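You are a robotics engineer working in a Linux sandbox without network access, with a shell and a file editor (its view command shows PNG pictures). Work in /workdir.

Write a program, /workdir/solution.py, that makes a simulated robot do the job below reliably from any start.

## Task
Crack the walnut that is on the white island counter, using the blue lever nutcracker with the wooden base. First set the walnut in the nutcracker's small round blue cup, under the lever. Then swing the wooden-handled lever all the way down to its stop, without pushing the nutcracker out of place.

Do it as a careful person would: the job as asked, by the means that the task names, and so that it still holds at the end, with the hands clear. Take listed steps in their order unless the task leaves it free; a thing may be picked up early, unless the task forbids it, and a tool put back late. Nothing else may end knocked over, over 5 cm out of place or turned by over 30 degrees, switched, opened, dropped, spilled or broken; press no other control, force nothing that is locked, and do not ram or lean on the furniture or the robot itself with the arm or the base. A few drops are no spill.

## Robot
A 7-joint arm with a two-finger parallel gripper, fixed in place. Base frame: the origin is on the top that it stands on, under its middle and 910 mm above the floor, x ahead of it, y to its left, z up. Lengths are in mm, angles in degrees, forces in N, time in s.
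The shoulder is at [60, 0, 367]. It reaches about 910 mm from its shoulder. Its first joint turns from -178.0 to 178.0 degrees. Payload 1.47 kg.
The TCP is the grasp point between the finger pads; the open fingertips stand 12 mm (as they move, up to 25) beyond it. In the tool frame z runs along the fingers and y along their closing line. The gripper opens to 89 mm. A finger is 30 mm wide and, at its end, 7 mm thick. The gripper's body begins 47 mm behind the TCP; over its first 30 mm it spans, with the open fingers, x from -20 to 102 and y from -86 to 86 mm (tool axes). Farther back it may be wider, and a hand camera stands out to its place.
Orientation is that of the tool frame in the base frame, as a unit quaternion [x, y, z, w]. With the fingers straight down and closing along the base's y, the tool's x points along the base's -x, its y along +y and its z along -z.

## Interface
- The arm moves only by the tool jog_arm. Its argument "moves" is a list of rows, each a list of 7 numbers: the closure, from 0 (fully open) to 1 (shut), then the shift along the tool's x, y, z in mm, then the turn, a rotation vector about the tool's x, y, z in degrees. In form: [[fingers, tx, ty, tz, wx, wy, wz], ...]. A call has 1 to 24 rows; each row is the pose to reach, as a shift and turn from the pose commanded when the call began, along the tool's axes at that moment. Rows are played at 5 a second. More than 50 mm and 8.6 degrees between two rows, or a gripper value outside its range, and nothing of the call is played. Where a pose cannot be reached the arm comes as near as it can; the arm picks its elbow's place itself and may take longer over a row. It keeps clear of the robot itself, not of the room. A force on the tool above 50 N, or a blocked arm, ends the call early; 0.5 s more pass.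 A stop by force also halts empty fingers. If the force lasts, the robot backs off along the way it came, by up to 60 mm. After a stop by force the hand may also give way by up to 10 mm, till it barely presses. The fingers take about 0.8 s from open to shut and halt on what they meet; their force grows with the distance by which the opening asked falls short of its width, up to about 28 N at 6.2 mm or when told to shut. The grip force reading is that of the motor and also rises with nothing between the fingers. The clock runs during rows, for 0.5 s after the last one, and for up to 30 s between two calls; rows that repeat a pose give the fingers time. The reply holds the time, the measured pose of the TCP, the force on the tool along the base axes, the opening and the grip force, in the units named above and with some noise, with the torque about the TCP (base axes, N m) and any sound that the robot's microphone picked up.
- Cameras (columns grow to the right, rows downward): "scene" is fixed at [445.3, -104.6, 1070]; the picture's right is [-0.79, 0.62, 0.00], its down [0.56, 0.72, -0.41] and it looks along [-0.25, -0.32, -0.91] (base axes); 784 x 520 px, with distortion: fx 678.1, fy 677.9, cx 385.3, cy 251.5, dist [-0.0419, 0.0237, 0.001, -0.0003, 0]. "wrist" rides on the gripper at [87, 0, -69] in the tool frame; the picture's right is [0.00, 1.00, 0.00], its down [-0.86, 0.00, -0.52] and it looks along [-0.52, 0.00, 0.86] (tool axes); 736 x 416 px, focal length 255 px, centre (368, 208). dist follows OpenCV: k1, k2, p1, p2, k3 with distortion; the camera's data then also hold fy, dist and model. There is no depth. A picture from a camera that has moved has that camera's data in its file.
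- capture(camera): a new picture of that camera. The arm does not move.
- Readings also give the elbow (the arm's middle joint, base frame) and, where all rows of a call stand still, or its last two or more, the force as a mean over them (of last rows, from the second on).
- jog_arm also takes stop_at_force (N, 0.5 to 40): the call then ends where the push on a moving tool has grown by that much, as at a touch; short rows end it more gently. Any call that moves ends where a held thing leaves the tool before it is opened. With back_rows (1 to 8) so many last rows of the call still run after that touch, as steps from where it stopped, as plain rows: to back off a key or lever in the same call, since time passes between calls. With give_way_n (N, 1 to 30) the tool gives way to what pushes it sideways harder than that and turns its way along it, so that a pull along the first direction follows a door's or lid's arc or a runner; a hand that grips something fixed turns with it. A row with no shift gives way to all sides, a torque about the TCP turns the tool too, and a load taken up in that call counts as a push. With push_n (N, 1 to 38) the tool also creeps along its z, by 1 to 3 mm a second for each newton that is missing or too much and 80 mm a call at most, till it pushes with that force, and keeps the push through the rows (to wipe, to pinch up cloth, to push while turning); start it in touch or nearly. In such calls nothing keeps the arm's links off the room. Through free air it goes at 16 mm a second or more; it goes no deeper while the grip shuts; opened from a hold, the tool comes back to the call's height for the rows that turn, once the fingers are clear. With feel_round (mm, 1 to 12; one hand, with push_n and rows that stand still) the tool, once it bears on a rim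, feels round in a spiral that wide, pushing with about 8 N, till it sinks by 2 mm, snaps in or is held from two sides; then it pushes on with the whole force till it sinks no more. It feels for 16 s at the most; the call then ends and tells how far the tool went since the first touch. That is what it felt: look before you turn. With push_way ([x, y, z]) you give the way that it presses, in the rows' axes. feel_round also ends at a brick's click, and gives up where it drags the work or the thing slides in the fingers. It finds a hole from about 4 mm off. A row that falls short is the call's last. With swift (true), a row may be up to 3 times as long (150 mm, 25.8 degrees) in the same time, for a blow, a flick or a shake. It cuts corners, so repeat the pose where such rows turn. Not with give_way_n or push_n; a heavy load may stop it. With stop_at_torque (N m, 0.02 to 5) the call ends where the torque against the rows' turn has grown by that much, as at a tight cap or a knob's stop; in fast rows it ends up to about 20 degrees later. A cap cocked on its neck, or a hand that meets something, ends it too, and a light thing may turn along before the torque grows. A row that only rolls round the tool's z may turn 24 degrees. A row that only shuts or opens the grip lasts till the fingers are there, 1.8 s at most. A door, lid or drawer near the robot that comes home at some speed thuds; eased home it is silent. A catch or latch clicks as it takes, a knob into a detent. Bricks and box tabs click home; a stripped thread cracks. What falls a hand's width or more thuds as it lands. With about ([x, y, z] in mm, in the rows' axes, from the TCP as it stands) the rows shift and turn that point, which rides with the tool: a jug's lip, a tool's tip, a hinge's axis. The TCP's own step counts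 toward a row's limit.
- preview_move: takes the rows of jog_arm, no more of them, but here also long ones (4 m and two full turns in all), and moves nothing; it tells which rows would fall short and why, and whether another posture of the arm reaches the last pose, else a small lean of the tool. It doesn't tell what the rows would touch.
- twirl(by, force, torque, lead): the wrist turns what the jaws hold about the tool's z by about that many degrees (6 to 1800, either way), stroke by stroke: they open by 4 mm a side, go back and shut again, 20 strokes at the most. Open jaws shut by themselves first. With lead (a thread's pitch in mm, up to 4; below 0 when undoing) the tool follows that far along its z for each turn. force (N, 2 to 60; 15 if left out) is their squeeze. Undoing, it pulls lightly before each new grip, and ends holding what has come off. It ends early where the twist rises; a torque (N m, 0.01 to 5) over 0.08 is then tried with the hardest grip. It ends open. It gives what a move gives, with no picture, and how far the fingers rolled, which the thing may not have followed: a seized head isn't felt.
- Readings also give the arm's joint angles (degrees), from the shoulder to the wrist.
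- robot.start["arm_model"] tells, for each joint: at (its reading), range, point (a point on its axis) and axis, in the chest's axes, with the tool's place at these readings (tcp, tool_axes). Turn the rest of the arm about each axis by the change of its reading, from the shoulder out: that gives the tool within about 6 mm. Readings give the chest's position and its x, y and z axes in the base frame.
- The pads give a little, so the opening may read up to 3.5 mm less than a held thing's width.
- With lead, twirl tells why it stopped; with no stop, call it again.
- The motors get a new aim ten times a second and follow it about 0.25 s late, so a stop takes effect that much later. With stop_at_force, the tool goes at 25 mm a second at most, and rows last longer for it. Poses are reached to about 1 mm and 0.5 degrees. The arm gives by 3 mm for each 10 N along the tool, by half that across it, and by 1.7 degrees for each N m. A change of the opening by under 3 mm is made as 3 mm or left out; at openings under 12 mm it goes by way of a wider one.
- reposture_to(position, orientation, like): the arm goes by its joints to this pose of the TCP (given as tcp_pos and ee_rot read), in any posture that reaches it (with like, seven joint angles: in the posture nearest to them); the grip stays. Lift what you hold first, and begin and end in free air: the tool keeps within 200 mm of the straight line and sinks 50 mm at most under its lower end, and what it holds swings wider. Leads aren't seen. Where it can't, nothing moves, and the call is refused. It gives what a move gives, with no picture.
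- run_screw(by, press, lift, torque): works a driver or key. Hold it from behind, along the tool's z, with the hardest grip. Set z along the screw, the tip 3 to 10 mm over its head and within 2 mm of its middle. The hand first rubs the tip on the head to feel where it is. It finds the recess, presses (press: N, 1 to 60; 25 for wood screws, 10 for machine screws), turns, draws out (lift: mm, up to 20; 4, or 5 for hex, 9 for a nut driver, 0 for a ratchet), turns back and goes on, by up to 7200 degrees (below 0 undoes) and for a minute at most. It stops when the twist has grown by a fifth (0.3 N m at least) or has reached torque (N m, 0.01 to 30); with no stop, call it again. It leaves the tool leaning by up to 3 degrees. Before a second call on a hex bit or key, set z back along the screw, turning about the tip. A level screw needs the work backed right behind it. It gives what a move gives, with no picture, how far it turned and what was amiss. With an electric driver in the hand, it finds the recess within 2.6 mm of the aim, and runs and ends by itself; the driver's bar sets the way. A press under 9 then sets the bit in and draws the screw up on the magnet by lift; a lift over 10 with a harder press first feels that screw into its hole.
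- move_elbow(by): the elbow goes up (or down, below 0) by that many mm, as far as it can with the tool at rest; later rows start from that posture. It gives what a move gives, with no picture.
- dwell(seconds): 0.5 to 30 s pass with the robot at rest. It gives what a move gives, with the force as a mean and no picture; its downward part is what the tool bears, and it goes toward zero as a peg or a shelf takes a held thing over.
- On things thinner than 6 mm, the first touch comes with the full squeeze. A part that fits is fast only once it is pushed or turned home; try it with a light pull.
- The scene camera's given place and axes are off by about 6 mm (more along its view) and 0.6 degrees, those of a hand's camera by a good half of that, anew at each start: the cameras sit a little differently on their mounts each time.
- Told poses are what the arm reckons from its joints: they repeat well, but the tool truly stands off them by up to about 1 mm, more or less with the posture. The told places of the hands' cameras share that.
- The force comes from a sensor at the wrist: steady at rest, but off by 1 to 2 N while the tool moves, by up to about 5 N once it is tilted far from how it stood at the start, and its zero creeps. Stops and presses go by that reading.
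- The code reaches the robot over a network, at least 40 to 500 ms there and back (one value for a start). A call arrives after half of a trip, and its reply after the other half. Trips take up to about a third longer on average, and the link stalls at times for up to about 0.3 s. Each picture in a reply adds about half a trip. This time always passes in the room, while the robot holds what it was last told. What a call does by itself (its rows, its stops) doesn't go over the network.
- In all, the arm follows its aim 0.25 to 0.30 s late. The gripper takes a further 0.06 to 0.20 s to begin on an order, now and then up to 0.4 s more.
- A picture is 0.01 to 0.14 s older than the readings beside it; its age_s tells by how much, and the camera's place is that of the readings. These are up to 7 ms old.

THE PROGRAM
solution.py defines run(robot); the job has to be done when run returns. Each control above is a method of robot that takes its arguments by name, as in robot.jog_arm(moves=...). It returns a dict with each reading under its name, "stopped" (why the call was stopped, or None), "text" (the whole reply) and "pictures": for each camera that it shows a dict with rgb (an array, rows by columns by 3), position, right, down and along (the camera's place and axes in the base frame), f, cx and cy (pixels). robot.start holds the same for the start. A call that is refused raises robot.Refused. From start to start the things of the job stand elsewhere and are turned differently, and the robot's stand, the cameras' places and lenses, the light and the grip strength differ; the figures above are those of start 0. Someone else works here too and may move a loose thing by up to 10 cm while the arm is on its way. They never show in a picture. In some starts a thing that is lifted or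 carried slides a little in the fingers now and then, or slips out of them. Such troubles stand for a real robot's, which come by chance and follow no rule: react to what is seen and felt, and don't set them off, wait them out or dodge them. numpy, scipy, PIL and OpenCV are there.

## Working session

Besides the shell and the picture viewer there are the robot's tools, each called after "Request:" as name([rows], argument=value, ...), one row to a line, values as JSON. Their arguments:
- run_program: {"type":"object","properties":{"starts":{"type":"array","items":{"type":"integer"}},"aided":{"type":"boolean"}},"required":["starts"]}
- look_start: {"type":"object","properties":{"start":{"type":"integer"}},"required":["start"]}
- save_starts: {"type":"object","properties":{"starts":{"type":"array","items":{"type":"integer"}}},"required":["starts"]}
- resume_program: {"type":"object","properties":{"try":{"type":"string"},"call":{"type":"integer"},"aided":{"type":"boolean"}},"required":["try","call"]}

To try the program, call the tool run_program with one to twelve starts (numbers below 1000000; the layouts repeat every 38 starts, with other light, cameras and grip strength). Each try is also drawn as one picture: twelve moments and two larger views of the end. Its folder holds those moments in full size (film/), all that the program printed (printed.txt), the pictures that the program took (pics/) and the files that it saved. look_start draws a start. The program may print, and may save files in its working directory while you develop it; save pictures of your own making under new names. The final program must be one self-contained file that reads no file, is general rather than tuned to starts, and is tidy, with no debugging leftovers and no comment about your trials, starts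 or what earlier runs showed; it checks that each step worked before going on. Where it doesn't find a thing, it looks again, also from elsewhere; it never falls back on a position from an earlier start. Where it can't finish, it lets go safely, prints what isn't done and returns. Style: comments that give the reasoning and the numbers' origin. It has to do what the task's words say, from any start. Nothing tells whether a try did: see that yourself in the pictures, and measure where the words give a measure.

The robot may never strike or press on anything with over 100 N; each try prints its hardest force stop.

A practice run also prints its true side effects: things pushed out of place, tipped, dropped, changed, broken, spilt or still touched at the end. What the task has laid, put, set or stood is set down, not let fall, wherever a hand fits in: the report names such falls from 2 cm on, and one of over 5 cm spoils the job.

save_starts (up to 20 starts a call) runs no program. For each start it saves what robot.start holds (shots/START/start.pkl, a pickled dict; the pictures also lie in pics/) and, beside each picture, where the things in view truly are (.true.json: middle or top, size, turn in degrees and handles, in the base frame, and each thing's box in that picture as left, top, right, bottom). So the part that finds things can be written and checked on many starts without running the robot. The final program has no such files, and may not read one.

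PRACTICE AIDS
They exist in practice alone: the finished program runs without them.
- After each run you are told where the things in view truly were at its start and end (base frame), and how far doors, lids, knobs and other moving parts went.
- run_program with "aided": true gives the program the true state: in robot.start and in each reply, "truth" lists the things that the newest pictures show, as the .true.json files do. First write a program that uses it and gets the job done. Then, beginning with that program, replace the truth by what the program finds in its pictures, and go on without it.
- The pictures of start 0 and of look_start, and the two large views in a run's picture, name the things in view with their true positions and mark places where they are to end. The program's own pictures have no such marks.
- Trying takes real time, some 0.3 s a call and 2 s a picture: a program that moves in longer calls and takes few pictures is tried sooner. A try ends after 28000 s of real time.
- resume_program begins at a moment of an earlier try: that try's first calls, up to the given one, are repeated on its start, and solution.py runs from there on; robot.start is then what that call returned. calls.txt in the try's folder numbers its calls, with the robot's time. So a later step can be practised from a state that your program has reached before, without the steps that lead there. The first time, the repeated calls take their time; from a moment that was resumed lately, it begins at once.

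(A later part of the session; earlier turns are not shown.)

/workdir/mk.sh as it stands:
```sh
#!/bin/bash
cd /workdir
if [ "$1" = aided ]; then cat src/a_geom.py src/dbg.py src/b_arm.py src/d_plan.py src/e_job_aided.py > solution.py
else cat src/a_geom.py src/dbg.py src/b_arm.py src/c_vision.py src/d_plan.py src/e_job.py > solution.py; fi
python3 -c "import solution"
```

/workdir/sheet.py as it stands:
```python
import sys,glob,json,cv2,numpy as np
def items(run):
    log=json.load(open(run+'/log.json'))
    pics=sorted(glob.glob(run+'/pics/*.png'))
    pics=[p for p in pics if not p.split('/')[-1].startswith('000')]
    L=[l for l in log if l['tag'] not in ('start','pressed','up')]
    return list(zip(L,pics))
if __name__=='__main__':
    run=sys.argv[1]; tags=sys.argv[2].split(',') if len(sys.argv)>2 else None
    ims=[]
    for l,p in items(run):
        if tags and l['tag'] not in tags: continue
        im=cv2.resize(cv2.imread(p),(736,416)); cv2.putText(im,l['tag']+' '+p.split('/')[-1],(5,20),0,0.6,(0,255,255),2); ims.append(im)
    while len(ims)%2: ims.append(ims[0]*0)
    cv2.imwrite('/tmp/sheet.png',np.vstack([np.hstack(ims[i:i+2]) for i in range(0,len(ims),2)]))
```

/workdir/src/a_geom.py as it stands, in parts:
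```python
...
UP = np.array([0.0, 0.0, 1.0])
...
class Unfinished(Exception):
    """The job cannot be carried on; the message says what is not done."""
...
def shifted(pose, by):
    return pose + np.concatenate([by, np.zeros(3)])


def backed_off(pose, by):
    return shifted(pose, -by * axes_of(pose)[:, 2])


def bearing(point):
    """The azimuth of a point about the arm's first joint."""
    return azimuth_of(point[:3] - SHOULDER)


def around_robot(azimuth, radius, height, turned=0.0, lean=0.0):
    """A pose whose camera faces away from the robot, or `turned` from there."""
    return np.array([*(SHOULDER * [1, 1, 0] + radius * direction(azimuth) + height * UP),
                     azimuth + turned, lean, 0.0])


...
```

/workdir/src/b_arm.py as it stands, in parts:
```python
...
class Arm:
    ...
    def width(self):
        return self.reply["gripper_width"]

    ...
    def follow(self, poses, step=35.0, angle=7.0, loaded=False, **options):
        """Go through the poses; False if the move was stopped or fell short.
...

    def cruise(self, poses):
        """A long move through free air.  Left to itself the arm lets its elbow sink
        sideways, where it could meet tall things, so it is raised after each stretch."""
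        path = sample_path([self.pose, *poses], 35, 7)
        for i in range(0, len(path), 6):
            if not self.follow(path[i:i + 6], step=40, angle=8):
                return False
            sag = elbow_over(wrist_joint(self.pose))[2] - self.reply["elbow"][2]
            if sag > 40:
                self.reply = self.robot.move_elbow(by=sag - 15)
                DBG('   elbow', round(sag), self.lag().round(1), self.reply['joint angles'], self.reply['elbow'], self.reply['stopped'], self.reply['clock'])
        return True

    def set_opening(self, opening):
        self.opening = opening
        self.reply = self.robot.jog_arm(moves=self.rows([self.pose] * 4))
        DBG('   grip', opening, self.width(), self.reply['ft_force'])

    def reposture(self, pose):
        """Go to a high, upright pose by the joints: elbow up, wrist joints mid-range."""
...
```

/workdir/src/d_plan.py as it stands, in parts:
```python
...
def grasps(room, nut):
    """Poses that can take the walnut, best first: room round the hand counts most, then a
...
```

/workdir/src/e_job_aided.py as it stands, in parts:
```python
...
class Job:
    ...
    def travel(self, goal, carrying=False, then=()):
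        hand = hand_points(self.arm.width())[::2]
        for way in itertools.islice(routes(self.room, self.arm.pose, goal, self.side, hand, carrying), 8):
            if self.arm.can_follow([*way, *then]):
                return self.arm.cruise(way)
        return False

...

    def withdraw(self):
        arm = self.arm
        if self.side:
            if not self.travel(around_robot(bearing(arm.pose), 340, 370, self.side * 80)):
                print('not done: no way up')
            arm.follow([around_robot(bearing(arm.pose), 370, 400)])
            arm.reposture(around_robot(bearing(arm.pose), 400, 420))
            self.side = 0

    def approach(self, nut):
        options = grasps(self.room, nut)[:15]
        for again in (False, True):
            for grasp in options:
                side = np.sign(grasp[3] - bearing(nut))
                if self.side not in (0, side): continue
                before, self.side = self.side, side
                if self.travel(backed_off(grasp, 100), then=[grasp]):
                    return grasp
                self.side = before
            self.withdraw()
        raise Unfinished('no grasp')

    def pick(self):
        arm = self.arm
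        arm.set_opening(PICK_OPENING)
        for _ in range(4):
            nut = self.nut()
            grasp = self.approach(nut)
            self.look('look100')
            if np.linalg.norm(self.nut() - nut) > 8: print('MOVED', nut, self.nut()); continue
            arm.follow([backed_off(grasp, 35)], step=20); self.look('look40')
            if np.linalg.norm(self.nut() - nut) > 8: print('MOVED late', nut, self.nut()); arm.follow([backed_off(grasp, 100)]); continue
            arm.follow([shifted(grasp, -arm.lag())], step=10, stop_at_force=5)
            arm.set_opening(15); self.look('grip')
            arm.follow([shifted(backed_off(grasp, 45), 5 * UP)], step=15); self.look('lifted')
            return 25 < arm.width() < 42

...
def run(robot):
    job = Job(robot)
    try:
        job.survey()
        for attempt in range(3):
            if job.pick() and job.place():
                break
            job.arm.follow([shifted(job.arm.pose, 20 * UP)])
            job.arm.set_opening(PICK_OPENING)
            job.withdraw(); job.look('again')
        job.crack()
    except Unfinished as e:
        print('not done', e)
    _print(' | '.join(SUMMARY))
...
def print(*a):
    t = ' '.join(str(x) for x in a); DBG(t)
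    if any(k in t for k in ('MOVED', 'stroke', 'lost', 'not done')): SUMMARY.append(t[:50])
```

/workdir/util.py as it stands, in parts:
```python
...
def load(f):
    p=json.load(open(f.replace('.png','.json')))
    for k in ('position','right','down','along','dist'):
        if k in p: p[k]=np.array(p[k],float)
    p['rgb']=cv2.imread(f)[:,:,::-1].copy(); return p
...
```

```bash
cd /workdir; python3 - <<'EOF'
s=open('src/b_arm.py').read()
s=s[:s.index("    def cruise")]+s[s.index("    def set_opening"):]
open('src/b_arm.py','w').write(s)
s=open('src/e_job_aided.py').read()
s=s.replace("return self.arm.cruise(way)","return self.arm.follow(way)")
old=s[s.index("    def withdraw"):s.index("    def pick(self)")]
new='''    def withdraw(self):
        arm = self.arm
        if self.side:
            if not self.travel(around_robot(bearing(arm.pose), 580, 400, self.side * 80)):
                print('not done: no way up')
            arm.follow([around_robot(bearing(arm.pose), 400, 420)])
            arm.reposture(arm.pose)
            self.side = 0

    def approach(self, nut):
        options = grasps(self.room, nut)[:15]
        for again in (False, True):
            if not self.side:
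                self.arm.follow([around_robot(bearing(self.arm.pose), 580, 400)])
            for grasp in options:
                side = np.sign(grasp[3] - bearing(nut))
                if self.side not in (0, side): continue
                before, self.side = self.side, side
                if self.travel(backed_off(grasp, 100), then=[grasp]):
                    return grasp
                self.side = before
            self.withdraw()
        raise Unfinished('no grasp')

'''
s=s.replace(old,new)
s=s.replace("""            job.arm.follow([shifted(job.arm.pose, 20 * UP)])
""","""            if job.arm.width() > 25:
                job.arm.follow([shifted(job.arm.pose, -60 * UP)], step=3, stop_at_force=4); job.arm.follow([shifted(job.arm.pose, 1.5 * UP)]); job.arm.set_opening(job.arm.width() + 12)
                job.arm.follow([backed_off(job.arm.pose, 60)])
            job.arm.follow([shifted(job.arm.pose, 20 * UP)])
""")
s=s.replace("for attempt in range(3)","for attempt in range(5)")
open('src/e_job_aided.py','w').write(s)
EOF
./mk.sh aided
```

```text
(no output)
```

Request:
run_program(starts=[22], aided=true)

```text
start 22: the program ran to its end; ended at 119 s after 70 calls; force stops 0; side effects: none; picture: runs/018_start22/film.png
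truly, at the start (base frame, mm): walnut middle [27.0, -187.0, 15.0], turned 38.0 degrees; nutcracker anvil top [30.0, -600.0, 32.0], turned 180.0 degrees; nutcracker lever middle [30.0, -544.0, 204.0], turned to -0.0 degrees (shut 0.0, open 55.0); nutcracker middle [30.0, -533.0, 51.0], turned 180.0 degrees; batter jug middle [233.0, -500.0, 63.0], turned -150.0 degrees
truly, at the end (base frame, mm): nutcracker anvil top [30.0, -600.0, 32.0], turned 180.0 degrees; nutcracker lever middle [30.0, -544.0, 204.0], turned to -0.0 degrees (shut 0.0, open 55.0); batter jug middle [233.0, -500.0, 63.0], turned -150.0 degrees; nutcracker middle [30.0, -533.0, 51.0], turned 180.0 degrees; waffle iron switch middle [205.0, -730.0, 27.0], turned to -0.0 degrees (shut 0.0, open 44.0); waffle iron lid middle [337.0, -700.0, 92.0], turned to -0.0 degrees (shut 0.0, open 102.0); small tumbler middle [200.0, -130.0, 45.0], turned -90.0 degrees; waffle iron middle [336.0, -700.0, 37.0], turned -90.0 degrees; orange half middle [300.0, -185.0, 18.0], turned -90.0 degrees
truly, parts that move: nutcracker lever turns from 0 (shut) to 55 (open) degrees: -0 at the start, -0 to 55 on the way, -0 at the end; citrus press lever turns from 0 (shut) to 55 (open) degrees: -0 at the start, -0 to -0 on the way, -0 at the end; napkin drawer slides from 0 (shut) to 316 (open) mm: 0 at the start, 0 to 0 on the way, 0 at the end; waffle iron lid turns from 0 (shut) to 102 (open) degrees: -0 at the start, -0 to -0 on the way, -0 at the end; waffle iron switch turns from 0 (shut) to 44 (open) degrees: -0 at the start, -0 to -0 on the way, -0 at the end; cookie mold drawer slides from 0 (shut) to 316 (open) mm: 0 at the start, 0 to 0 on the way, 0 at the end
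stroke 0 -5.409090909090909 -2.1948432118858965 [1 | stroke 1 -6.5 -5.102408706431187 [0.4, 6.3, 14.9]
```

Request:
run_program(starts=[18,20,21,23,24,25,32,33,34,4], aided=true)

```text
start 18: the program ran to its end; ended at 112 s after 64 calls; force stops 0; side effects: none; picture: runs/019_start18/film.png
truly, at the start (base frame, mm): walnut middle [187.0, -110.0, 15.0], turned -24.0 degrees; nutcracker anvil top [445.0, -403.0, 32.0], turned -135.0 degrees; nutcracker lever middle [406.0, -364.0, 204.0], turned to -0.0 degrees (shut 0.0, open 55.0)
truly, at the end (base frame, mm): nutcracker anvil top [446.0, -403.0, 32.0], turned -135.0 degrees; nutcracker lever middle [406.0, -364.0, 204.0], turned to -0.0 degrees (shut 0.0, open 55.0); batter jug middle [518.0, -188.0, 63.0], turned -105.0 degrees; nutcracker middle [398.0, -355.0, 51.0], turned -135.0 degrees; waffle iron switch middle [661.0, -371.0, 27.0], turned to -0.0 degrees (shut 0.0, open 44.0); waffle iron lid middle [733.0, -257.0, 92.0], turned to -0.0 degrees (shut 0.0, open 102.0); small tumbler middle [233.0, 49.0, 45.0], turned -45.0 degrees; waffle iron middle [733.0, -257.0, 37.0], turned -45.0 degrees; napkin drawer middle [401.0, -320.0, -145.0], slid to 0.0 (shut 0.0, open 316.0); orange half middle [343.0, 81.0, 18.0], turned -45.0 degrees
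truly, parts that move: nutcracker lever turns from 0 (shut) to 55 (open) degrees: -0 at the start, -0 to 55 on the way, -0 at the end; citrus press lever turns from 0 (shut) to 55 (open) degrees: -0 at the start, -0 to -0 on the way, -0 at the end; waffle iron lid turns from 0 (shut) to 102 (open) degrees: -0 at the start, -0 to -0 on the way, -0 at the end; waffle iron switch turns from 0 (shut) to 44 (open) degrees: -0 at the start, -0 to -0 on the way, -0 at the end; napkin drawer slides from 0 (shut) to 316 (open) mm: 0 at the start, 0 to 0 on the way, 0 at the end; cookie mold drawer slides from 0 (shut) to 316 (open) mm: 0 at the start, 0 to 0 on the way, 0 at the end; ramekin drawer slides from 0 (shut) to 316 (open) mm: 0 at the start, 0 to 0 on the way, 0 at the end
stroke 0 -5.3 -1.926476408356359 [-9.7, 10.6, 35.6 | stroke 1 -6.5 -4.980029374297235 [-3.7, 4.6, 13.8]

start 20: the program ran to its end; ended at 148 s after 70 calls; force stops 0; side effects: none; picture: runs/019_start20/film.png
truly, at the start (base frame, mm): walnut middle [165.0, -42.0, 15.0], turned 93.0 degrees; nutcracker anvil top [481.0, -438.0, 32.0], turned -135.0 degrees; nutcracker lever middle [442.0, -399.0, 204.0], turned to -0.0 degrees (shut 0.0, open 55.0); batter jug middle [554.0, -224.0, 63.0], turned -105.0 degrees
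truly, at the end (base frame, mm): nutcracker anvil top [481.0, -438.0, 32.0], turned -135.0 degrees; nutcracker lever middle [442.0, -399.0, 204.0], turned to -0.0 degrees (shut 0.0, open 55.0); nutcracker middle [433.0, -391.0, 51.0], turned -135.0 degrees; batter jug middle [554.0, -224.0, 63.0], turned -105.0 degrees; waffle iron switch middle [697.0, -406.0, 27.0], turned to -0.0 degrees (shut 0.0, open 44.0)
truly, parts that move: nutcracker lever turns from 0 (shut) to 55 (open) degrees: -0 at the start, -0 to 55 on the way, -0 at the end; citrus press lever turns from 0 (shut) to 55 (open) degrees: -0 at the start, -0 to -0 on the way, -0 at the end; cookie mold drawer slides from 0 (shut) to 316 (open) mm: 0 at the start, 0 to 0 on the way, 0 at the end; napkin drawer slides from 0 (shut) to 316 (open) mm: 0 at the start, 0 to 0 on the way, 0 at the end; waffle iron switch turns from 0 (shut) to 44 (open) degrees: -0 at the start, -0 to -0 on the way, -0 at the end; waffle iron lid turns from 0 (shut) to 102 (open) degrees: -0 at the start, -0 to -0 on the way, -0 at the end
stroke 0 -5.245454545454545 -1.7557199165725652 [- | stroke 1 -6.5 -4.955556258885227 [-3.9, 4.9, 16.5]

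start 21: the program ran to its end; ended at 62 s after 51 calls; force stops 0; side effects: nutcracker lever was not taken as far as it goes; picture: runs/019_start21/film.png
truly, at the start (base frame, mm): walnut middle [46.0, -193.0, 15.0], turned -104.0 degrees; nutcracker anvil top [30.0, -650.0, 32.0], turned 180.0 degrees; nutcracker lever middle [30.0, -594.0, 204.0], turned to -0.0 degrees (shut 0.0, open 55.0)
truly, at the end (base frame, mm): walnut middle [31.0, -654.0, 47.0], turned 143.0 degrees; nutcracker anvil top [30.0, -650.0, 32.0], turned 180.0 degrees; nutcracker lever middle [30.0, -594.0, 204.0], turned to -0.0 degrees (shut 0.0, open 55.0); nutcracker middle [30.0, -583.0, 51.0], turned 180.0 degrees; napkin drawer middle [57.0, -560.0, -145.0], slid to 0.0 (shut 0.0, open 316.0); batter jug middle [233.0, -550.0, 63.0], turned -150.0 degrees; waffle iron switch middle [205.0, -780.0, 27.0], turned to -0.0 degrees (shut 0.0, open 44.0); small tumbler middle [200.0, -180.0, 45.0], turned -90.0 degrees; waffle iron lid middle [337.0, -750.0, 92.0], turned to -0.0 degrees (shut 0.0, open 102.0); waffle iron middle [336.0, -750.0, 37.0], turned -90.0 degrees; orange half middle [300.0, -235.0, 18.0], turned -90.0 degrees
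truly, parts that move: nutcracker lever turns from 0 (shut) to 55 (open) degrees: -0 at the start, -0 to -0 on the way, -0 at the end; citrus press lever turns from 0 (shut) to 55 (open) degrees: -0 at the start, -0 to -0 on the way, -0 at the end; napkin drawer slides from 0 (shut) to 316 (open) mm: 0 at the start, 0 to 0 on the way, 0 at the end; cookie mold drawer slides from 0 (shut) to 316 (open) mm: 0 at the start, 0 to 0 on the way, 0 at the end; ramekin drawer slides from 0 (shut) to 316 (open) mm: 0 at the start, 0 to 0 on the way, 0 at the end; waffle iron switch turns from 0 (shut) to 44 (open) degrees: -0 at the start, -0 to -0 on the way, -0 at the end; waffle iron lid turns from 0 (shut) to 102 (open) degrees: -0 at the start, -0 to -0 on the way, -0 at the end
not done no way to lever

start 23: the program ran to its end; ended at 105 s after 69 calls; force stops 0; side effects: none; picture: runs/019_start23/film.png
truly, at the start (base frame, mm): walnut middle [284.0, -114.0, 15.0], turned -80.0 degrees; nutcracker anvil top [481.0, -438.0, 32.0], turned -135.0 degrees; nutcracker lever middle [442.0, -399.0, 204.0], turned to -0.0 degrees (shut 0.0, open 55.0)
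truly, at the end (base frame, mm): nutcracker anvil top [481.0, -438.0, 32.0], turned -135.0 degrees; nutcracker lever middle [442.0, -399.0, 204.0], turned to -0.0 degrees (shut 0.0, open 55.0); nutcracker middle [433.0, -391.0, 51.0], turned -135.0 degrees; batter jug middle [554.0, -224.0, 63.0], turned -105.0 degrees; waffle iron switch middle [696.0, -407.0, 27.0], turned to -0.0 degrees (shut 0.0, open 44.0)
truly, parts that move: nutcracker lever turns from 0 (shut) to 55 (open) degrees: -0 at the start, -0 to 55 on the way, -0 at the end; citrus press lever turns from 0 (shut) to 55 (open) degrees: -0 at the start, -0 to -0 on the way, -0 at the end; napkin drawer slides from 0 (shut) to 316 (open) mm: 0 at the start, 0 to 0 on the way, 0 at the end; waffle iron switch turns from 0 (shut) to 44 (open) degrees: -0 at the start, -0 to -0 on the way, -0 at the end; cookie mold drawer slides from 0 (shut) to 316 (open) mm: 0 at the start, 0 to 0 on the way, 0 at the end; waffle iron lid turns from 0 (shut) to 102 (open) degrees: -0 at the start, -0 to -0 on the way, -0 at the end
stroke 0 -5.363636363636363 -2.072852683333275 [-1 | stroke 1 -6.5 -5.004503400622333 [-5.0, 3.8, 17.9]

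start 24: the program ran to its end; ended at 158 s after 89 calls; force stops 0; side effects: none; picture: runs/019_start24/film.png
truly, at the start (base frame, mm): walnut middle [86.0, -190.0, 15.0], turned -15.0 degrees; nutcracker anvil top [446.0, -403.0, 32.0], turned -135.0 degrees; nutcracker lever middle [406.0, -364.0, 204.0], turned to -0.0 degrees (shut 0.0, open 55.0); nutcracker middle [398.0, -355.0, 51.0], turned -135.0 degrees; batter jug middle [518.0, -188.0, 63.0], turned -105.0 degrees
truly, at the end (base frame, mm): nutcracker anvil top [446.0, -403.0, 32.0], turned -135.0 degrees; nutcracker lever middle [406.0, -364.0, 204.0], turned to -0.0 degrees (shut 0.0, open 55.0); nutcracker middle [398.0, -355.0, 51.0], turned -135.0 degrees; batter jug middle [518.0, -188.0, 63.0], turned -105.0 degrees; napkin drawer middle [401.0, -320.0, -145.0], slid to 0.0 (shut 0.0, open 316.0); waffle iron switch middle [661.0, -371.0, 27.0], turned to -0.0 degrees (shut 0.0, open 44.0)
truly, parts that move: nutcracker lever turns from 0 (shut) to 55 (open) degrees: -0 at the start, -0 to 55 on the way, -0 at the end; citrus press lever turns from 0 (shut) to 55 (open) degrees: -0 at the start, -0 to -0 on the way, -0 at the end; waffle iron lid turns from 0 (shut) to 102 (open) degrees: -0 at the start, -0 to -0 on the way, -0 at the end; napkin drawer slides from 0 (shut) to 316 (open) mm: 0 at the start, 0 to 0 on the way, 0 at the end; cookie mold drawer slides from 0 (shut) to 316 (open) mm: 0 at the start, 0 to 0 on the way, 0 at the end; ramekin drawer slides from 0 (shut) to 316 (open) mm: 0 at the start, 0 to 0 on the way, 0 at the end; waffle iron switch turns from 0 (shut) to 44 (open) degrees: -0 at the start, -0 to -0 on the way, -0 at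 the end
MOVED late [  86. -190.   15.] [ 151. -179.   15.] | stroke 0 -2.1818181818181817 1.3410875036027905 [- | stroke 1 -6.5 -4.980029374297235 [-5.2, 4.8, 15.9]

start 25: the program ran to its end; ended at 139 s after 78 calls; force stops 0; side effects: none; picture: runs/019_start25/film.png
truly, at the start (base frame, mm): walnut middle [159.0, -59.0, 15.0], turned -164.0 degrees; nutcracker anvil top [481.0, -438.0, 32.0], turned -135.0 degrees; nutcracker lever middle [442.0, -399.0, 204.0], turned to -0.0 degrees (shut 0.0, open 55.0)
truly, at the end (base frame, mm): nutcracker anvil top [481.0, -438.0, 32.0], turned -135.0 degrees; nutcracker lever middle [442.0, -399.0, 204.0], turned to -0.0 degrees (shut 0.0, open 55.0); nutcracker middle [433.0, -391.0, 51.0], turned -135.0 degrees; batter jug middle [554.0, -224.0, 63.0], turned -105.0 degrees; waffle iron switch middle [696.0, -407.0, 27.0], turned to -0.0 degrees (shut 0.0, open 44.0)
truly, parts that move: nutcracker lever turns from 0 (shut) to 55 (open) degrees: -0 at the start, -0 to 55 on the way, -0 at the end; citrus press lever turns from 0 (shut) to 55 (open) degrees: -0 at the start, -0 to -0 on the way, -0 at the end; napkin drawer slides from 0 (shut) to 316 (open) mm: 0 at the start, 0 to 0 on the way, 0 at the end; cookie mold drawer slides from 0 (shut) to 316 (open) mm: 0 at the start, 0 to 0 on the way, 0 at the end; waffle iron switch turns from 0 (shut) to 44 (open) degrees: -0 at the start, -0 to -0 on the way, -0 at the end; waffle iron lid turns from 0 (shut) to 102 (open) degrees: -0 at the start, -0 to -0 on the way, -0 at the end
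MOVED late [159. -59.  15.] [222. -38.  15.] | stroke 0 -5.118181818181818 -1.902081611203814 [-1 | stroke 1 -6.5 -5.028978342428255 [-5.6, 3.1, 17.3]

start 32: the program ran to its end; ended at 137 s after 69 calls; force stops 0; side effects: none; picture: runs/019_start32/film.png
truly, at the start (base frame, mm): walnut middle [93.0, -170.0, 15.0], turned -145.0 degrees; nutcracker anvil top [481.0, -438.0, 32.0], turned -135.0 degrees; nutcracker lever middle [442.0, -399.0, 204.0], turned to -0.0 degrees (shut 0.0, open 55.0)
truly, at the end (base frame, mm): nutcracker anvil top [481.0, -438.0, 32.0], turned -135.0 degrees; nutcracker lever middle [442.0, -399.0, 204.0], turned to -0.0 degrees (shut 0.0, open 55.0); nutcracker middle [433.0, -391.0, 51.0], turned -135.0 degrees; batter jug middle [554.0, -224.0, 63.0], turned -105.0 degrees; waffle iron switch middle [696.0, -407.0, 27.0], turned to -0.0 degrees (shut 0.0, open 44.0)
truly, parts that move: nutcracker lever turns from 0 (shut) to 55 (open) degrees: -0 at the start, -0 to 55 on the way, -0 at the end; citrus press lever turns from 0 (shut) to 55 (open) degrees: -0 at the start, -0 to -0 on the way, -0 at the end; napkin drawer slides from 0 (shut) to 316 (open) mm: 0 at the start, 0 to 0 on the way, 0 at the end; cookie mold drawer slides from 0 (shut) to 316 (open) mm: 0 at the start, 0 to 0 on the way, 0 at the end; ramekin drawer slides from 0 (shut) to 316 (open) mm: 0 at the start, 0 to 0 on the way, 0 at the end; waffle iron switch turns from 0 (shut) to 44 (open) degrees: -0 at the start, -0 to -0 on the way, -0 at the end; waffle iron lid turns from 0 (shut) to 102 (open) degrees: -0 at the start, -0 to -0 on the way, -0 at the end
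stroke 0 -5.127272727272727 -1.8776871589819166 [- | stroke 1 -6.5 -4.906612742537127 [-4.9, 5.0, 17.2]

start 33: the program ran to its end; ended at 122 s after 65 calls; force stops 0; side effects: none; picture: runs/019_start33/film.png
truly, at the start (base frame, mm): walnut middle [165.0, -24.0, 15.0], turned 171.0 degrees; nutcracker anvil top [446.0, -403.0, 32.0], turned -135.0 degrees; nutcracker lever middle [406.0, -364.0, 204.0], turned to -0.0 degrees (shut 0.0, open 55.0); batter jug middle [518.0, -188.0, 63.0], turned -105.0 degrees
truly, at the end (base frame, mm): nutcracker anvil top [446.0, -403.0, 32.0], turned -135.0 degrees; nutcracker lever middle [406.0, -364.0, 204.0], turned to -0.0 degrees (shut 0.0, open 55.0); nutcracker middle [398.0, -356.0, 51.0], turned -135.0 degrees; batter jug middle [518.0, -188.0, 63.0], turned -105.0 degrees; waffle iron switch middle [661.0, -371.0, 27.0], turned to -0.0 degrees (shut 0.0, open 44.0)
truly, parts that move: nutcracker lever turns from 0 (shut) to 55 (open) degrees: -0 at the start, -0 to 55 on the way, -0 at the end; citrus press lever turns from 0 (shut) to 55 (open) degrees: -0 at the start, -0 to -0 on the way, -0 at the end; waffle iron lid turns from 0 (shut) to 102 (open) degrees: -0 at the start, -0 to -0 on the way, -0 at the end; cookie mold drawer slides from 0 (shut) to 316 (open) mm: 0 at the start, 0 to 0 on the way, 0 at the end; napkin drawer slides from 0 (shut) to 316 (open) mm: 0 at the start, 0 to 0 on the way, 0 at the end; waffle iron switch turns from 0 (shut) to 44 (open) degrees: -0 at the start, -0 to -0 on the way, -0 at the end
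stroke 0 -5.181818181818182 -1.8532930472541218 [- | stroke 1 -6.5 -5.004503400622333 [-4.3, 4.6, 16.5]

start 34: the program ran to its end; ended at 118 s after 64 calls; force stops 0; side effects: none; picture: runs/019_start34/film.png
truly, at the start (base frame, mm): walnut middle [61.0, -191.0, 15.0], turned 111.0 degrees; nutcracker anvil top [446.0, -403.0, 32.0], turned -135.0 degrees; nutcracker lever middle [406.0, -364.0, 204.0], turned to -0.0 degrees (shut 0.0, open 55.0)
truly, at the end (base frame, mm): nutcracker anvil top [446.0, -403.0, 32.0], turned -135.0 degrees; nutcracker lever middle [406.0, -364.0, 204.0], turned to -0.0 degrees (shut 0.0, open 55.0); nutcracker middle [398.0, -355.0, 51.0], turned -135.0 degrees; batter jug middle [518.0, -188.0, 63.0], turned -105.0 degrees
truly, parts that move: nutcracker lever turns from 0 (shut) to 55 (open) degrees: -0 at the start, -0 to 55 on the way, -0 at the end; citrus press lever turns from 0 (shut) to 55 (open) degrees: -0 at the start, -0 to -0 on the way, -0 at the end; waffle iron lid turns from 0 (shut) to 102 (open) degrees: -0 at the start, -0 to -0 on the way, -0 at the end; napkin drawer slides from 0 (shut) to 316 (open) mm: 0 at the start, 0 to 0 on the way, 0 at the end; cookie mold drawer slides from 0 (shut) to 316 (open) mm: 0 at the start, 0 to 0 on the way, 0 at the end; ramekin drawer slides from 0 (shut) to 316 (open) mm: 0 at the start, 0 to 0 on the way, 0 at the end; waffle iron switch turns from 0 (shut) to 44 (open) degrees: -0 at the start, -0 to -0 on the way, -0 at the end
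stroke 0 -5.263636363636364 -1.926476408356359 [-9 | stroke 1 -6.5 -4.980029374297235 [-4.5, 4.5, 16.5]

start 4: the program ran to its end; ended at 130 s after 69 calls; force stops 0; side effects: none; picture: runs/019_start4/film.png
truly, at the start (base frame, mm): walnut middle [77.0, -159.0, 15.0], turned -134.0 degrees; nutcracker anvil top [30.0, -600.0, 32.0], turned 180.0 degrees; nutcracker lever middle [30.0, -544.0, 204.0], turned to -0.0 degrees (shut 0.0, open 55.0); batter jug middle [233.0, -500.0, 63.0], turned -150.0 degrees; nutcracker middle [30.0, -533.0, 51.0], turned 180.0 degrees
truly, at the end (base frame, mm): nutcracker anvil top [30.0, -600.0, 32.0], turned 180.0 degrees; nutcracker lever middle [30.0, -544.0, 204.0], turned to -0.0 degrees (shut 0.0, open 55.0); nutcracker middle [30.0, -533.0, 51.0], turned 180.0 degrees; batter jug middle [233.0, -500.0, 63.0], turned -150.0 degrees; waffle iron switch middle [205.0, -730.0, 27.0], turned to -0.0 degrees (shut 0.0, open 44.0)
truly, parts that move: nutcracker lever turns from 0 (shut) to 55 (open) degrees: -0 at the start, -0 to 55 on the way, -0 at the end; citrus press lever turns from 0 (shut) to 55 (open) degrees: -0 at the start, -0 to -0 on the way, -0 at the end; napkin drawer slides from 0 (shut) to 316 (open) mm: 0 at the start, 0 to 0 on the way, 0 at the end; cookie mold drawer slides from 0 (shut) to 316 (open) mm: 0 at the start, 0 to 0 on the way, 0 at the end; waffle iron switch turns from 0 (shut) to 44 (open) degrees: -0 at the start, -0 to -0 on the way, -0 at the end; waffle iron lid turns from 0 (shut) to 102 (open) degrees: -0 at the start, -0 to -0 on the way, -0 at the end
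stroke 0 -5.445454545454545 -1.8532930472541218 [0 | stroke 1 -6.5 -4.980029374297235 [-0.2, 5.9, 13.1]
```

```bash
cd /workdir; tail -8 runs/019_start21/dbg.txt | cut -c1-260; for d in runs/019_* runs/018_*; do echo -n "$d minE "; grep -o " E -\?[0-9]*" $d/dbg.txt | awk '{print $2}' | sort -n | head -1; done; python3 sheet.py runs/019_start21 survey0,survey1,survey2,survey3,survey4,survey5
```

```text
   preview would fall short: row 13, 14, 15, 16, 17, 18 (row 13: the arm is stretched; short by 14.0 mm and 4.0 degrees; another posture of t
  route 100 [[-6.0, -513.0, 76.0, -76.0, 68.0, 15.0], [-138.0, -545.0, 400.0, -30.0, 0.0, 0.0], [10.0, -578.0, 400.0, -15.0, 0.0, 0.0], [30.0, -599.0, 317.0, -90.0, -30.0, -90.0]]
   preview would fall short: row 17, 18 (row 17: the arm is stretched; short by 12.0 mm and 6.0 degrees; another posture of the arm reaches t
  route 100 [[-6.0, -513.0, 76.0, -76.0, 68.0, 15.0], [-97.0, -432.0, 370.0, 0.0, 55.0, 0.0], [10.0, -578.0, 400.0, -15.0, 0.0, 0.0], [30.0, -599.0, 317.0, -90.0, -30.0, -90.0]]
   preview would fall short: row 17, 18 (row 17: the arm is stretched; short by 12.0 mm and 6.0 degrees; another posture of the arm reaches t
  route 100 [[-6.0, -513.0, 76.0, -76.0, 68.0, 15.0], [-97.0, -432.0, 220.0, 0.0, 55.0, 0.0], [-138.0, -545.0, 400.0, -30.0, 0.0, 0.0], [30.0, -599.0, 317.0, -90.0, -30.0, -90.0]]
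   preview would fall short: row 17, 18 (row 17: the arm is stretched; short by 16.0 mm and 4.0 degrees; another posture of the arm reaches t
not done no way to lever
runs/019_start18 minE -8
runs/019_start20 minE -14
runs/019_start21 minE -15
runs/019_start23 minE -326
runs/019_start24 minE -91
runs/019_start25 minE -295
runs/019_start32 minE -324
runs/019_start33 minE -11
runs/019_start34 minE -178
runs/019_start4 minE -10
runs/018_start22 minE -10
```

View /tmp/sheet.png

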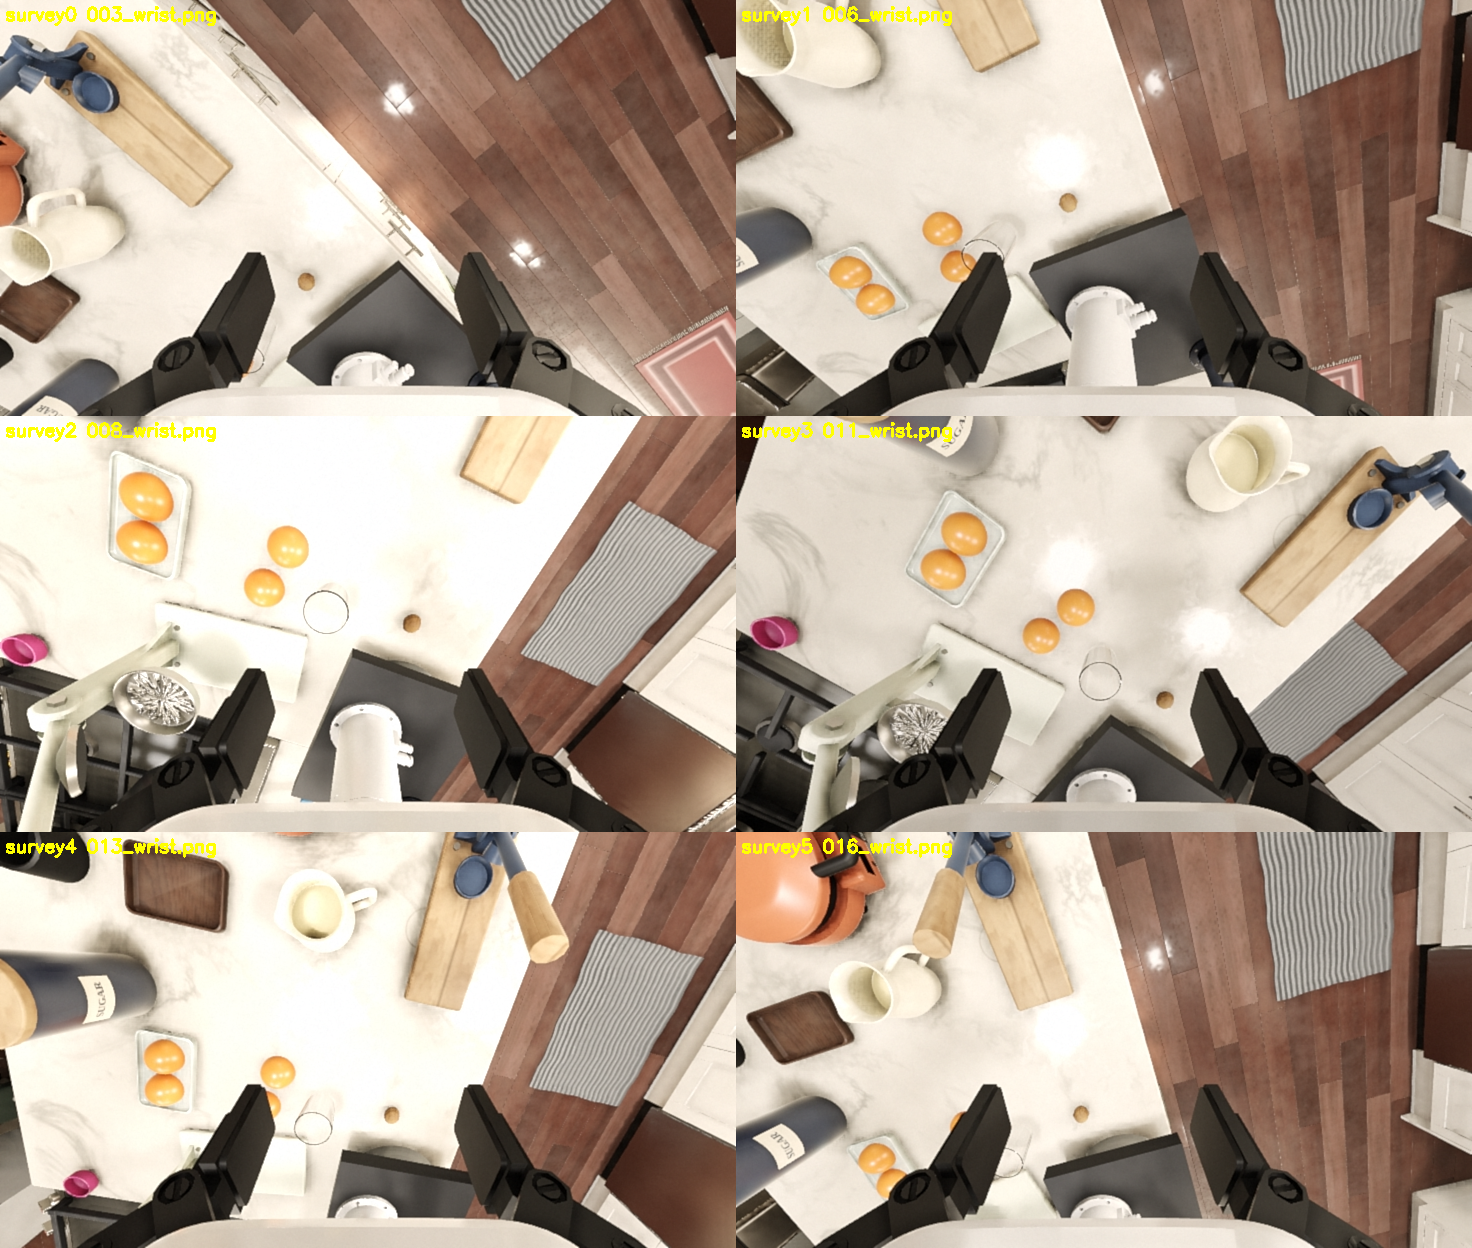

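```bash
cd /workdir; for s in 23 34; do grep -v "^##" runs/019_start$s/dbg.txt | grep -v "preview\|grip" | cut -c1-175 | awk 'NR>6' | awk '/route/ || /E -[0-9][0-9]/ || NR<8' | head -14; echo; done;  grep -v "^##" runs/019_start32/dbg.txt | grep -B3 -m2 "E -[0-9][0-9][0-9]" | cut -c1-175
```

```text
   at [ 429.2 -224.1  400.7] [ 1.1 -1.8  0.7] [-31.  15.   0.] [-102, -42, 54, 127, 41, 70, -32] E -54 [0.8, -0.7, -0.2] 88.7  
   at [ 267.9 -377.4  400.7] [ 0.3 -0.8  0.7] [-61.  15.   0.] [-122, -35, 49, 128, 34, 64, -26] E -34 [1.0, -0.1, 0.0] 88.7  
grasps [(20.0, 23.0, 80, 55), (19.9, 23.0, 75, 55), (19.9, 23.0, 85, 55), (19.8, 23.0, 70, 55), (19.8, 23.0, 90, 55), (19.6, 23.0, 95, 55)]
   at [ 340.6 -508.5  400.1] [ 0.6 -0.6  0.1] [-61.   0.   0.] [-92, 26, 43, 77, -18, 84, 11] E -9 [0.8, 0.3, 0.8] 52.0  
  route 100 [[340.0, -508.0, 400.0, -61.0, 0.0, 0.0], [375.0, -487.0, 400.0, 23.0, 0.0, 0.0], [310.0, -386.0, 220.0, 53.0, 55.0, 0.0], [230.0, -186.0, 87.0, 53.0, 55.0, 0.0]]
   at [ 291.7 -336.4  187.3] [ 1.8 -0.2  0.6] [53. 55.  0.] [-137, 58, 68, 116, -7, 70, -114] E -99 [1.0, -0.4, 0.1] 52.0  
   at [ 231.7 -186.4   87. ] [ 2.2 -0.   0. ] [53. 55.  0.] [-151, 56, 58, 147, -17, 50, -122] E -106 [1.1, -0.2, 0.2] 52.0  
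   at [ 263.9 -143.4   50.1] [2.4 0.4 0.4] [53. 55.  0.] [-142, 61, 50, 150, -22, 37, -120] E -112 [0.6, 0.0, 0.2] 52.0  
   at [ 278.8 -121.2   29.9] [2.4 0.2 0.7] [53. 55.  0.] [-136, 64, 45, 151, -24, 30, -119] E -115 [0.8, 0.2, -0.3] 52.0  
   at [ 259.1 -150.5   60.9] [ 2.5 -0.1  0.5] [53. 55.  0.] [-145, 59, 52, 151, -20, 39, -120] E -111 [0.5, -0.6, 0.2] 35.2  
  route 100 [[257.0, -150.0, 60.0, 53.0, 55.0, 0.0], [358.0, -367.0, 74.0, -31.0, 68.0, 15.0]]
   at [ 359.9 -367.1   75. ] [ 1.4 -0.6  0.9] [-31.  68.  15.] [-144, 107, 55, 148, -9, -45, -95] E -326 [1.4, -0.6, 0.3] 35.2  
   at [ 420.1 -403.4   75.6] [ 1.6 -0.8  1.5] [-31.  68.  15.] [-126, 103, 60, 136, -11, -47, -81] E -288 [1.7, -0.3, 0.5] 35.2  
   at [ 471.9 -434.4   75. ] [ 2.  -0.9  0.9] [-31.  68.  15.] [-115, 103, 64, 125, -7, -46, -79] E -268 [1.5, -0.2, 0.7] 35.2  

   at [ 427.8 -222.7  400.9] [0.1 0.3 0.9] [-31.  15.   0.] [-103, -44, 54, 128, 43, 70, -33] E -59 [0.2, 0.5, 0.0] 88.8  
   at [ 267.1 -376.6  400.1] [0.2 0.3 0.1] [-61.  15.   0.] [-124, -36, 50, 128, 34, 65, -27] E -37 [0.7, 0.2, -0.5] 88.8  
grasps [(19.0, 20.8, 120, 55), (18.9, 23.0, 125, 55), (18.8, 23.0, 130, 55), (18.8, 23.0, -130, 55), (18.6, 23.0, 135, 55), (18.6, 23.0, -135, 55)]
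   at [ 338.7 -508.6  400.6] [-0.4 -0.2  0.6] [-61.   0.   0.] [-103, 32, 60, 77, -27, 86, 16] E -21 [0.0, 0.1, -0.6] 51.9  
  route 100 [[339.0, -508.0, 400.0, -61.0, 0.0, 0.0], [351.0, -501.0, 400.0, 20.0, 0.0, 0.0], [180.0, -444.0, 220.0, 35.0, 55.0, 0.0], [-17.0, -237.0, 87.0, 30.0, 55.0, 0.0]]
   at [ 121.8 -381.7  180.2] [0.8 0.1 0.1] [34. 55.  0.] [-167, 77, 78, 115, -26, 79, -103] E -178 [0.1, 0.6, 0.3] 51.9  
   at [ -16.  -236.4   86.2] [ 1.2  0.3 -0.8] [30. 55.  0.] [-176, 46, 46, 131, -10, 69, -145] E -45 [0.2, 0.7, -0.1] 51.9  
   at [  30.3 -209.8   49.3] [ 1.5  0.  -0.4] [30. 55.  0.] [-167, 45, 39, 139, -6, 57, -149] E -35 [-0.1, 1.1, 0.0] 51.9  
   at [  53.7 -196.    29.2] [ 1.7 -0.6 -0.8] [30. 55.  0.] [-165, 47, 36, 142, -8, 51, -148] E -39 [0.0, 0.8, 0.2] 51.9  
   at [  22.9 -213.8   60.2] [ 1.2  0.2 -0.2] [30. 55.  0.] [-168, 43, 40, 138, -5, 59, -149] E -33 [0.1, 0.8, -0.3] 37.5  
  route 100 [[22.0, -214.0, 60.0, 30.0, 55.0, 0.0], [323.0, -332.0, 74.0, -31.0, 68.0, 15.0]]
  route 100 [[323.0, -332.0, 76.0, -31.0, 68.0, 15.0], [264.0, -412.0, 220.0, 46.0, 55.0, 0.0], [443.0, -436.0, 400.0, 31.0, 0.0, 0.0], [410.0, -367.0, 317.0, -45.0, -30.0, -9
  route -7.398577001337799 [[410.0, -367.0, 317.0, -45.0, -30.0, -90.0], [410.0, -367.0, 400.0, -45.0, -30.0, -90.0], [285.0, -354.0, 247.0, -10.0, 20.0, 0.0]]

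   at [  63.6 -201.9   60.3] [ 2.2  0.9 -0.1] [46. 55.  0.] [-165, 48, 47, 139, -17, 62, -142] E -54 [0.8, 0.7, -0.3] 33.2  
  route 100 [[61.0, -203.0, 60.0, 46.0, 55.0, 0.0], [358.0, -367.0, 74.0, -31.0, 68.0, 15.0]]
   preview every row is in reach
   at [ 359.8 -366.2   74.7] [1.3 0.3 0.6] [-31.  68.  15.] [-144, 106, 54, 148, -11, -44, -94] E -324 [1.9, 1.3, -0.8] 33.2  
   at [ 420.3 -402.1   74.4] [1.8 0.5 0.3] [-31.  68.  15.] [-128, 105, 60, 137, -10, -46, -84] E -298 [1.9, 1.0, -0.7] 33.2  
```

```bash
cd /workdir; for s in 23 34 24; do grep -v "^##" runs/019_start$s/dbg.txt | head -6 | cut -c1-150; echo; done; python3 - <<'EOF'
import pickle,numpy as np
for s in range(38):
    r=pickle.load(open(f'shots/{s}/start.pkl','rb')); print(s,np.round(r['tcp_pos']).astype(int).tolist(),np.round(r['joint angles']).astype(int).tolist(),end='; ')
EOF
```

```text
   repost [ 165.8        -385.5         419.9         -74.60528681    0.
    0.        ] [-71.5, -15.4, -2.7, 117.6, -0.8, 77.8, 0.5]
   at [  85.7 -368.9  370.3] [0.8 0.3 0.3] [-86.  15.   0.] [-80, -33, -5, 144, -4, 54, 3] E -1 [0.5, -0.1, 0.1] 88.7  
   at [ 170.2 -246.7  369.2] [ 1.   0.2 -0.8] [-66.  10.   0.] [-85, -54, 14, 153, 14, 71, -13] E -8 [0.7, -0.4, 0.3] 88.7  
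   at [313.4 -97.7 370.1] [ 1.6 -0.4  0.1] [-21.  10.   0.] [-76, -67, 35, 150, 38, 85, -38] E -70 [0.3, -0.1, 0.0] 88.7  
   at [430.  -40.4 371.2] [ 2.1 -0.9  1.2] [-6. 15.  0.] [-75, -57, 49, 140, 50, 76, -40] E -88 [0.5, -0.4, 0.8] 88.7  

   repost [ 235.6        -359.9         419.5         -63.98035305    0.
    0.        ] [-60.6, -15.2, -2.9, 117.4, -1.0, 78.0, 0.7]
   at [  84.2 -368.7  369.9] [-0.1  0.5 -0.1] [-86.  15.   0.] [-76, -33, -9, 144, -6, 54, 5] E -2 [0.1, -0.6, -0.4] 88.8  
   at [ 168.5 -246.4  369.3] [-0.3  0.7 -0.7] [-66.  10.   0.] [-84, -54, 13, 153, 13, 70, -12] E -9 [-0.1, 0.0, -0.3] 88.8  
   at [311.8 -97.3 370. ] [0.1 0.5 0. ] [-21.  10.   0.] [-75, -67, 34, 150, 37, 85, -38] E -69 [0.0, -0.4, -0.2] 88.8  
   at [428.5 -40.  369.7] [ 0.7  0.2 -0.3] [-6. 15.  0.] [-75, -59, 50, 140, 50, 76, -41] E -95 [-0.1, 0.0, 0.0] 88.8  

   repost [ 330.5        -294.6         419.9         -47.42168086    0.
    0.        ] [-46.2, -15.5, -1.1, 117.7, -0.3, 77.7, 0.2]
   at [  83.6 -368.8  370.6] [-0.7  0.4  0.6] [-86.  15.   0.] [-75, -33, -10, 144, -7, 54, 6] E -2 [-0.2, -0.1, -0.2] 88.9  
   at [ 169.1 -246.5  369.4] [ 0.3  0.6 -0.6] [-66.  10.   0.] [-85, -54, 14, 153, 14, 71, -13] E -9 [0.2, -0.1, -0.3] 88.9  
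   at [311.9 -97.1 370.4] [0.2 0.7 0.4] [-21.  10.   0.] [-76, -68, 35, 150, 38, 85, -38] E -71 [-0.3, 0.1, -0.6] 88.9  
   at [428.  -39.6 370. ] [0.2 0.6 0. ] [-6. 15.  0.] [-75, -58, 49, 140, 50, 76, -41] E -91 [-0.3, -0.1, -0.3] 88.9  

0 [102, -391, 476] [-90, -16, 5, 109, 1, 87, 95]; 1 [197, -322, 458] [-70, -24, 3, 119, 1, 86, 112]; 2 [386, -27, 420] [71, -55, -46, 126, -37, 97, -146]; 3 [194, -350, 504] [-75, -18, 5, 106, 2, 92, 109]; 4 [105, -400, 423] [-89, -15, 5, 116, 1, 78, 95]; 5 [70, -488, 424] [-88, 2, -1, 99, 0, 80, 91]; 6 [150, -408, 445] [-83, -12, 4, 110, 1, 82, 102]; 7 [370, -241, 495] [-43, -15, 4, 105, 1, 90, 141]; 8 [164, -318, 456] [-78, -28, 5, 122, 2, 86, 106]; 9 [410, -211, 512] [-48, -12, 15, 98, 3, 93, 146]; 10 [434, -265, 432] [-38, -4, 2, 104, 0, 80, 144]; 11 [379, -266, 446] [-46, -12, 6, 110, 1, 82, 139]; 12 [402, -30, 486] [73, -47, -45, 112, -32, 103, -150]; 13 [369, -237, 474] [-43, -16, 4, 110, 1, 87, 141]; 14 [228, -358, 412] [-71, -16, 6, 120, 2, 77, 114]; 15 [295, -428, 447] [-62, 2, 1, 95, 0, 83, 119]; 16 [255, -270, 442] [-58, -28, 3, 125, 1, 84, 124]; 17 [110, -345, 433] [-85, -25, 3, 124, 1, 82, 97]; 18 [427, -231, 506] [-40, -7, 7, 95, 1, 92, 147]; 19 [397, -333, 490] [-45, 1, 1, 89, 0, 90, 135]; 20 [428, -157, 478] [-48, -16, 20, 107, 5, 87, 152]; 21 [-291, -360, 434] [-133, 5, -1, 94, 0, 82, 46]; 22 [26, -415, 410] [-99, -12, 4, 116, 1, 76, 85]; 23 [187, -462, 498] [-74, 2, 0, 86, 0, 92, 106]; 24 [344, -309, 423] [-50, -12, 2, 113, 0, 78, 132]; 25 [191, -369, 490] [-76, -16, 4, 106, 1, 89, 108]; 26 [406, -290, 464] [-45, -5, 5, 100, 0, 85, 140]; 27 [188, -324, 452] [-72, -25, 3, 120, 1, 84, 110]; 28 [252, -395, 431] [-66, -8, 2, 108, 0, 80, 116]; 29 [389, -124, 497] [-36, -23, 12, 111, 5, 92, 154]; 30 [446, -189, 470] [-60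, -10, 30, 103, 5, 86, 149]; 31 [292, -274, 472] [-38, -23, -9, 115, -4, 87, 134]; 32 [308, -317, 483] [-55, -14, 2, 106, 1, 88, 128]; 33 [406, -190, 436] [-45, -17, 13, 116, 4, 81, 148]; 34 [229, -346, 519] [-69, -15, 4, 101, 1, 94, 115]; 35 [487, -216, 484] [-20, 1, -7, 90, 0, 89, 153]; 36 [361, -259, 440] [-44, -16, 2, 115, 1, 81, 139]; 37 [316, -200, 478] [-40, -29, 1, 119, 0, 90, 141]; 
```

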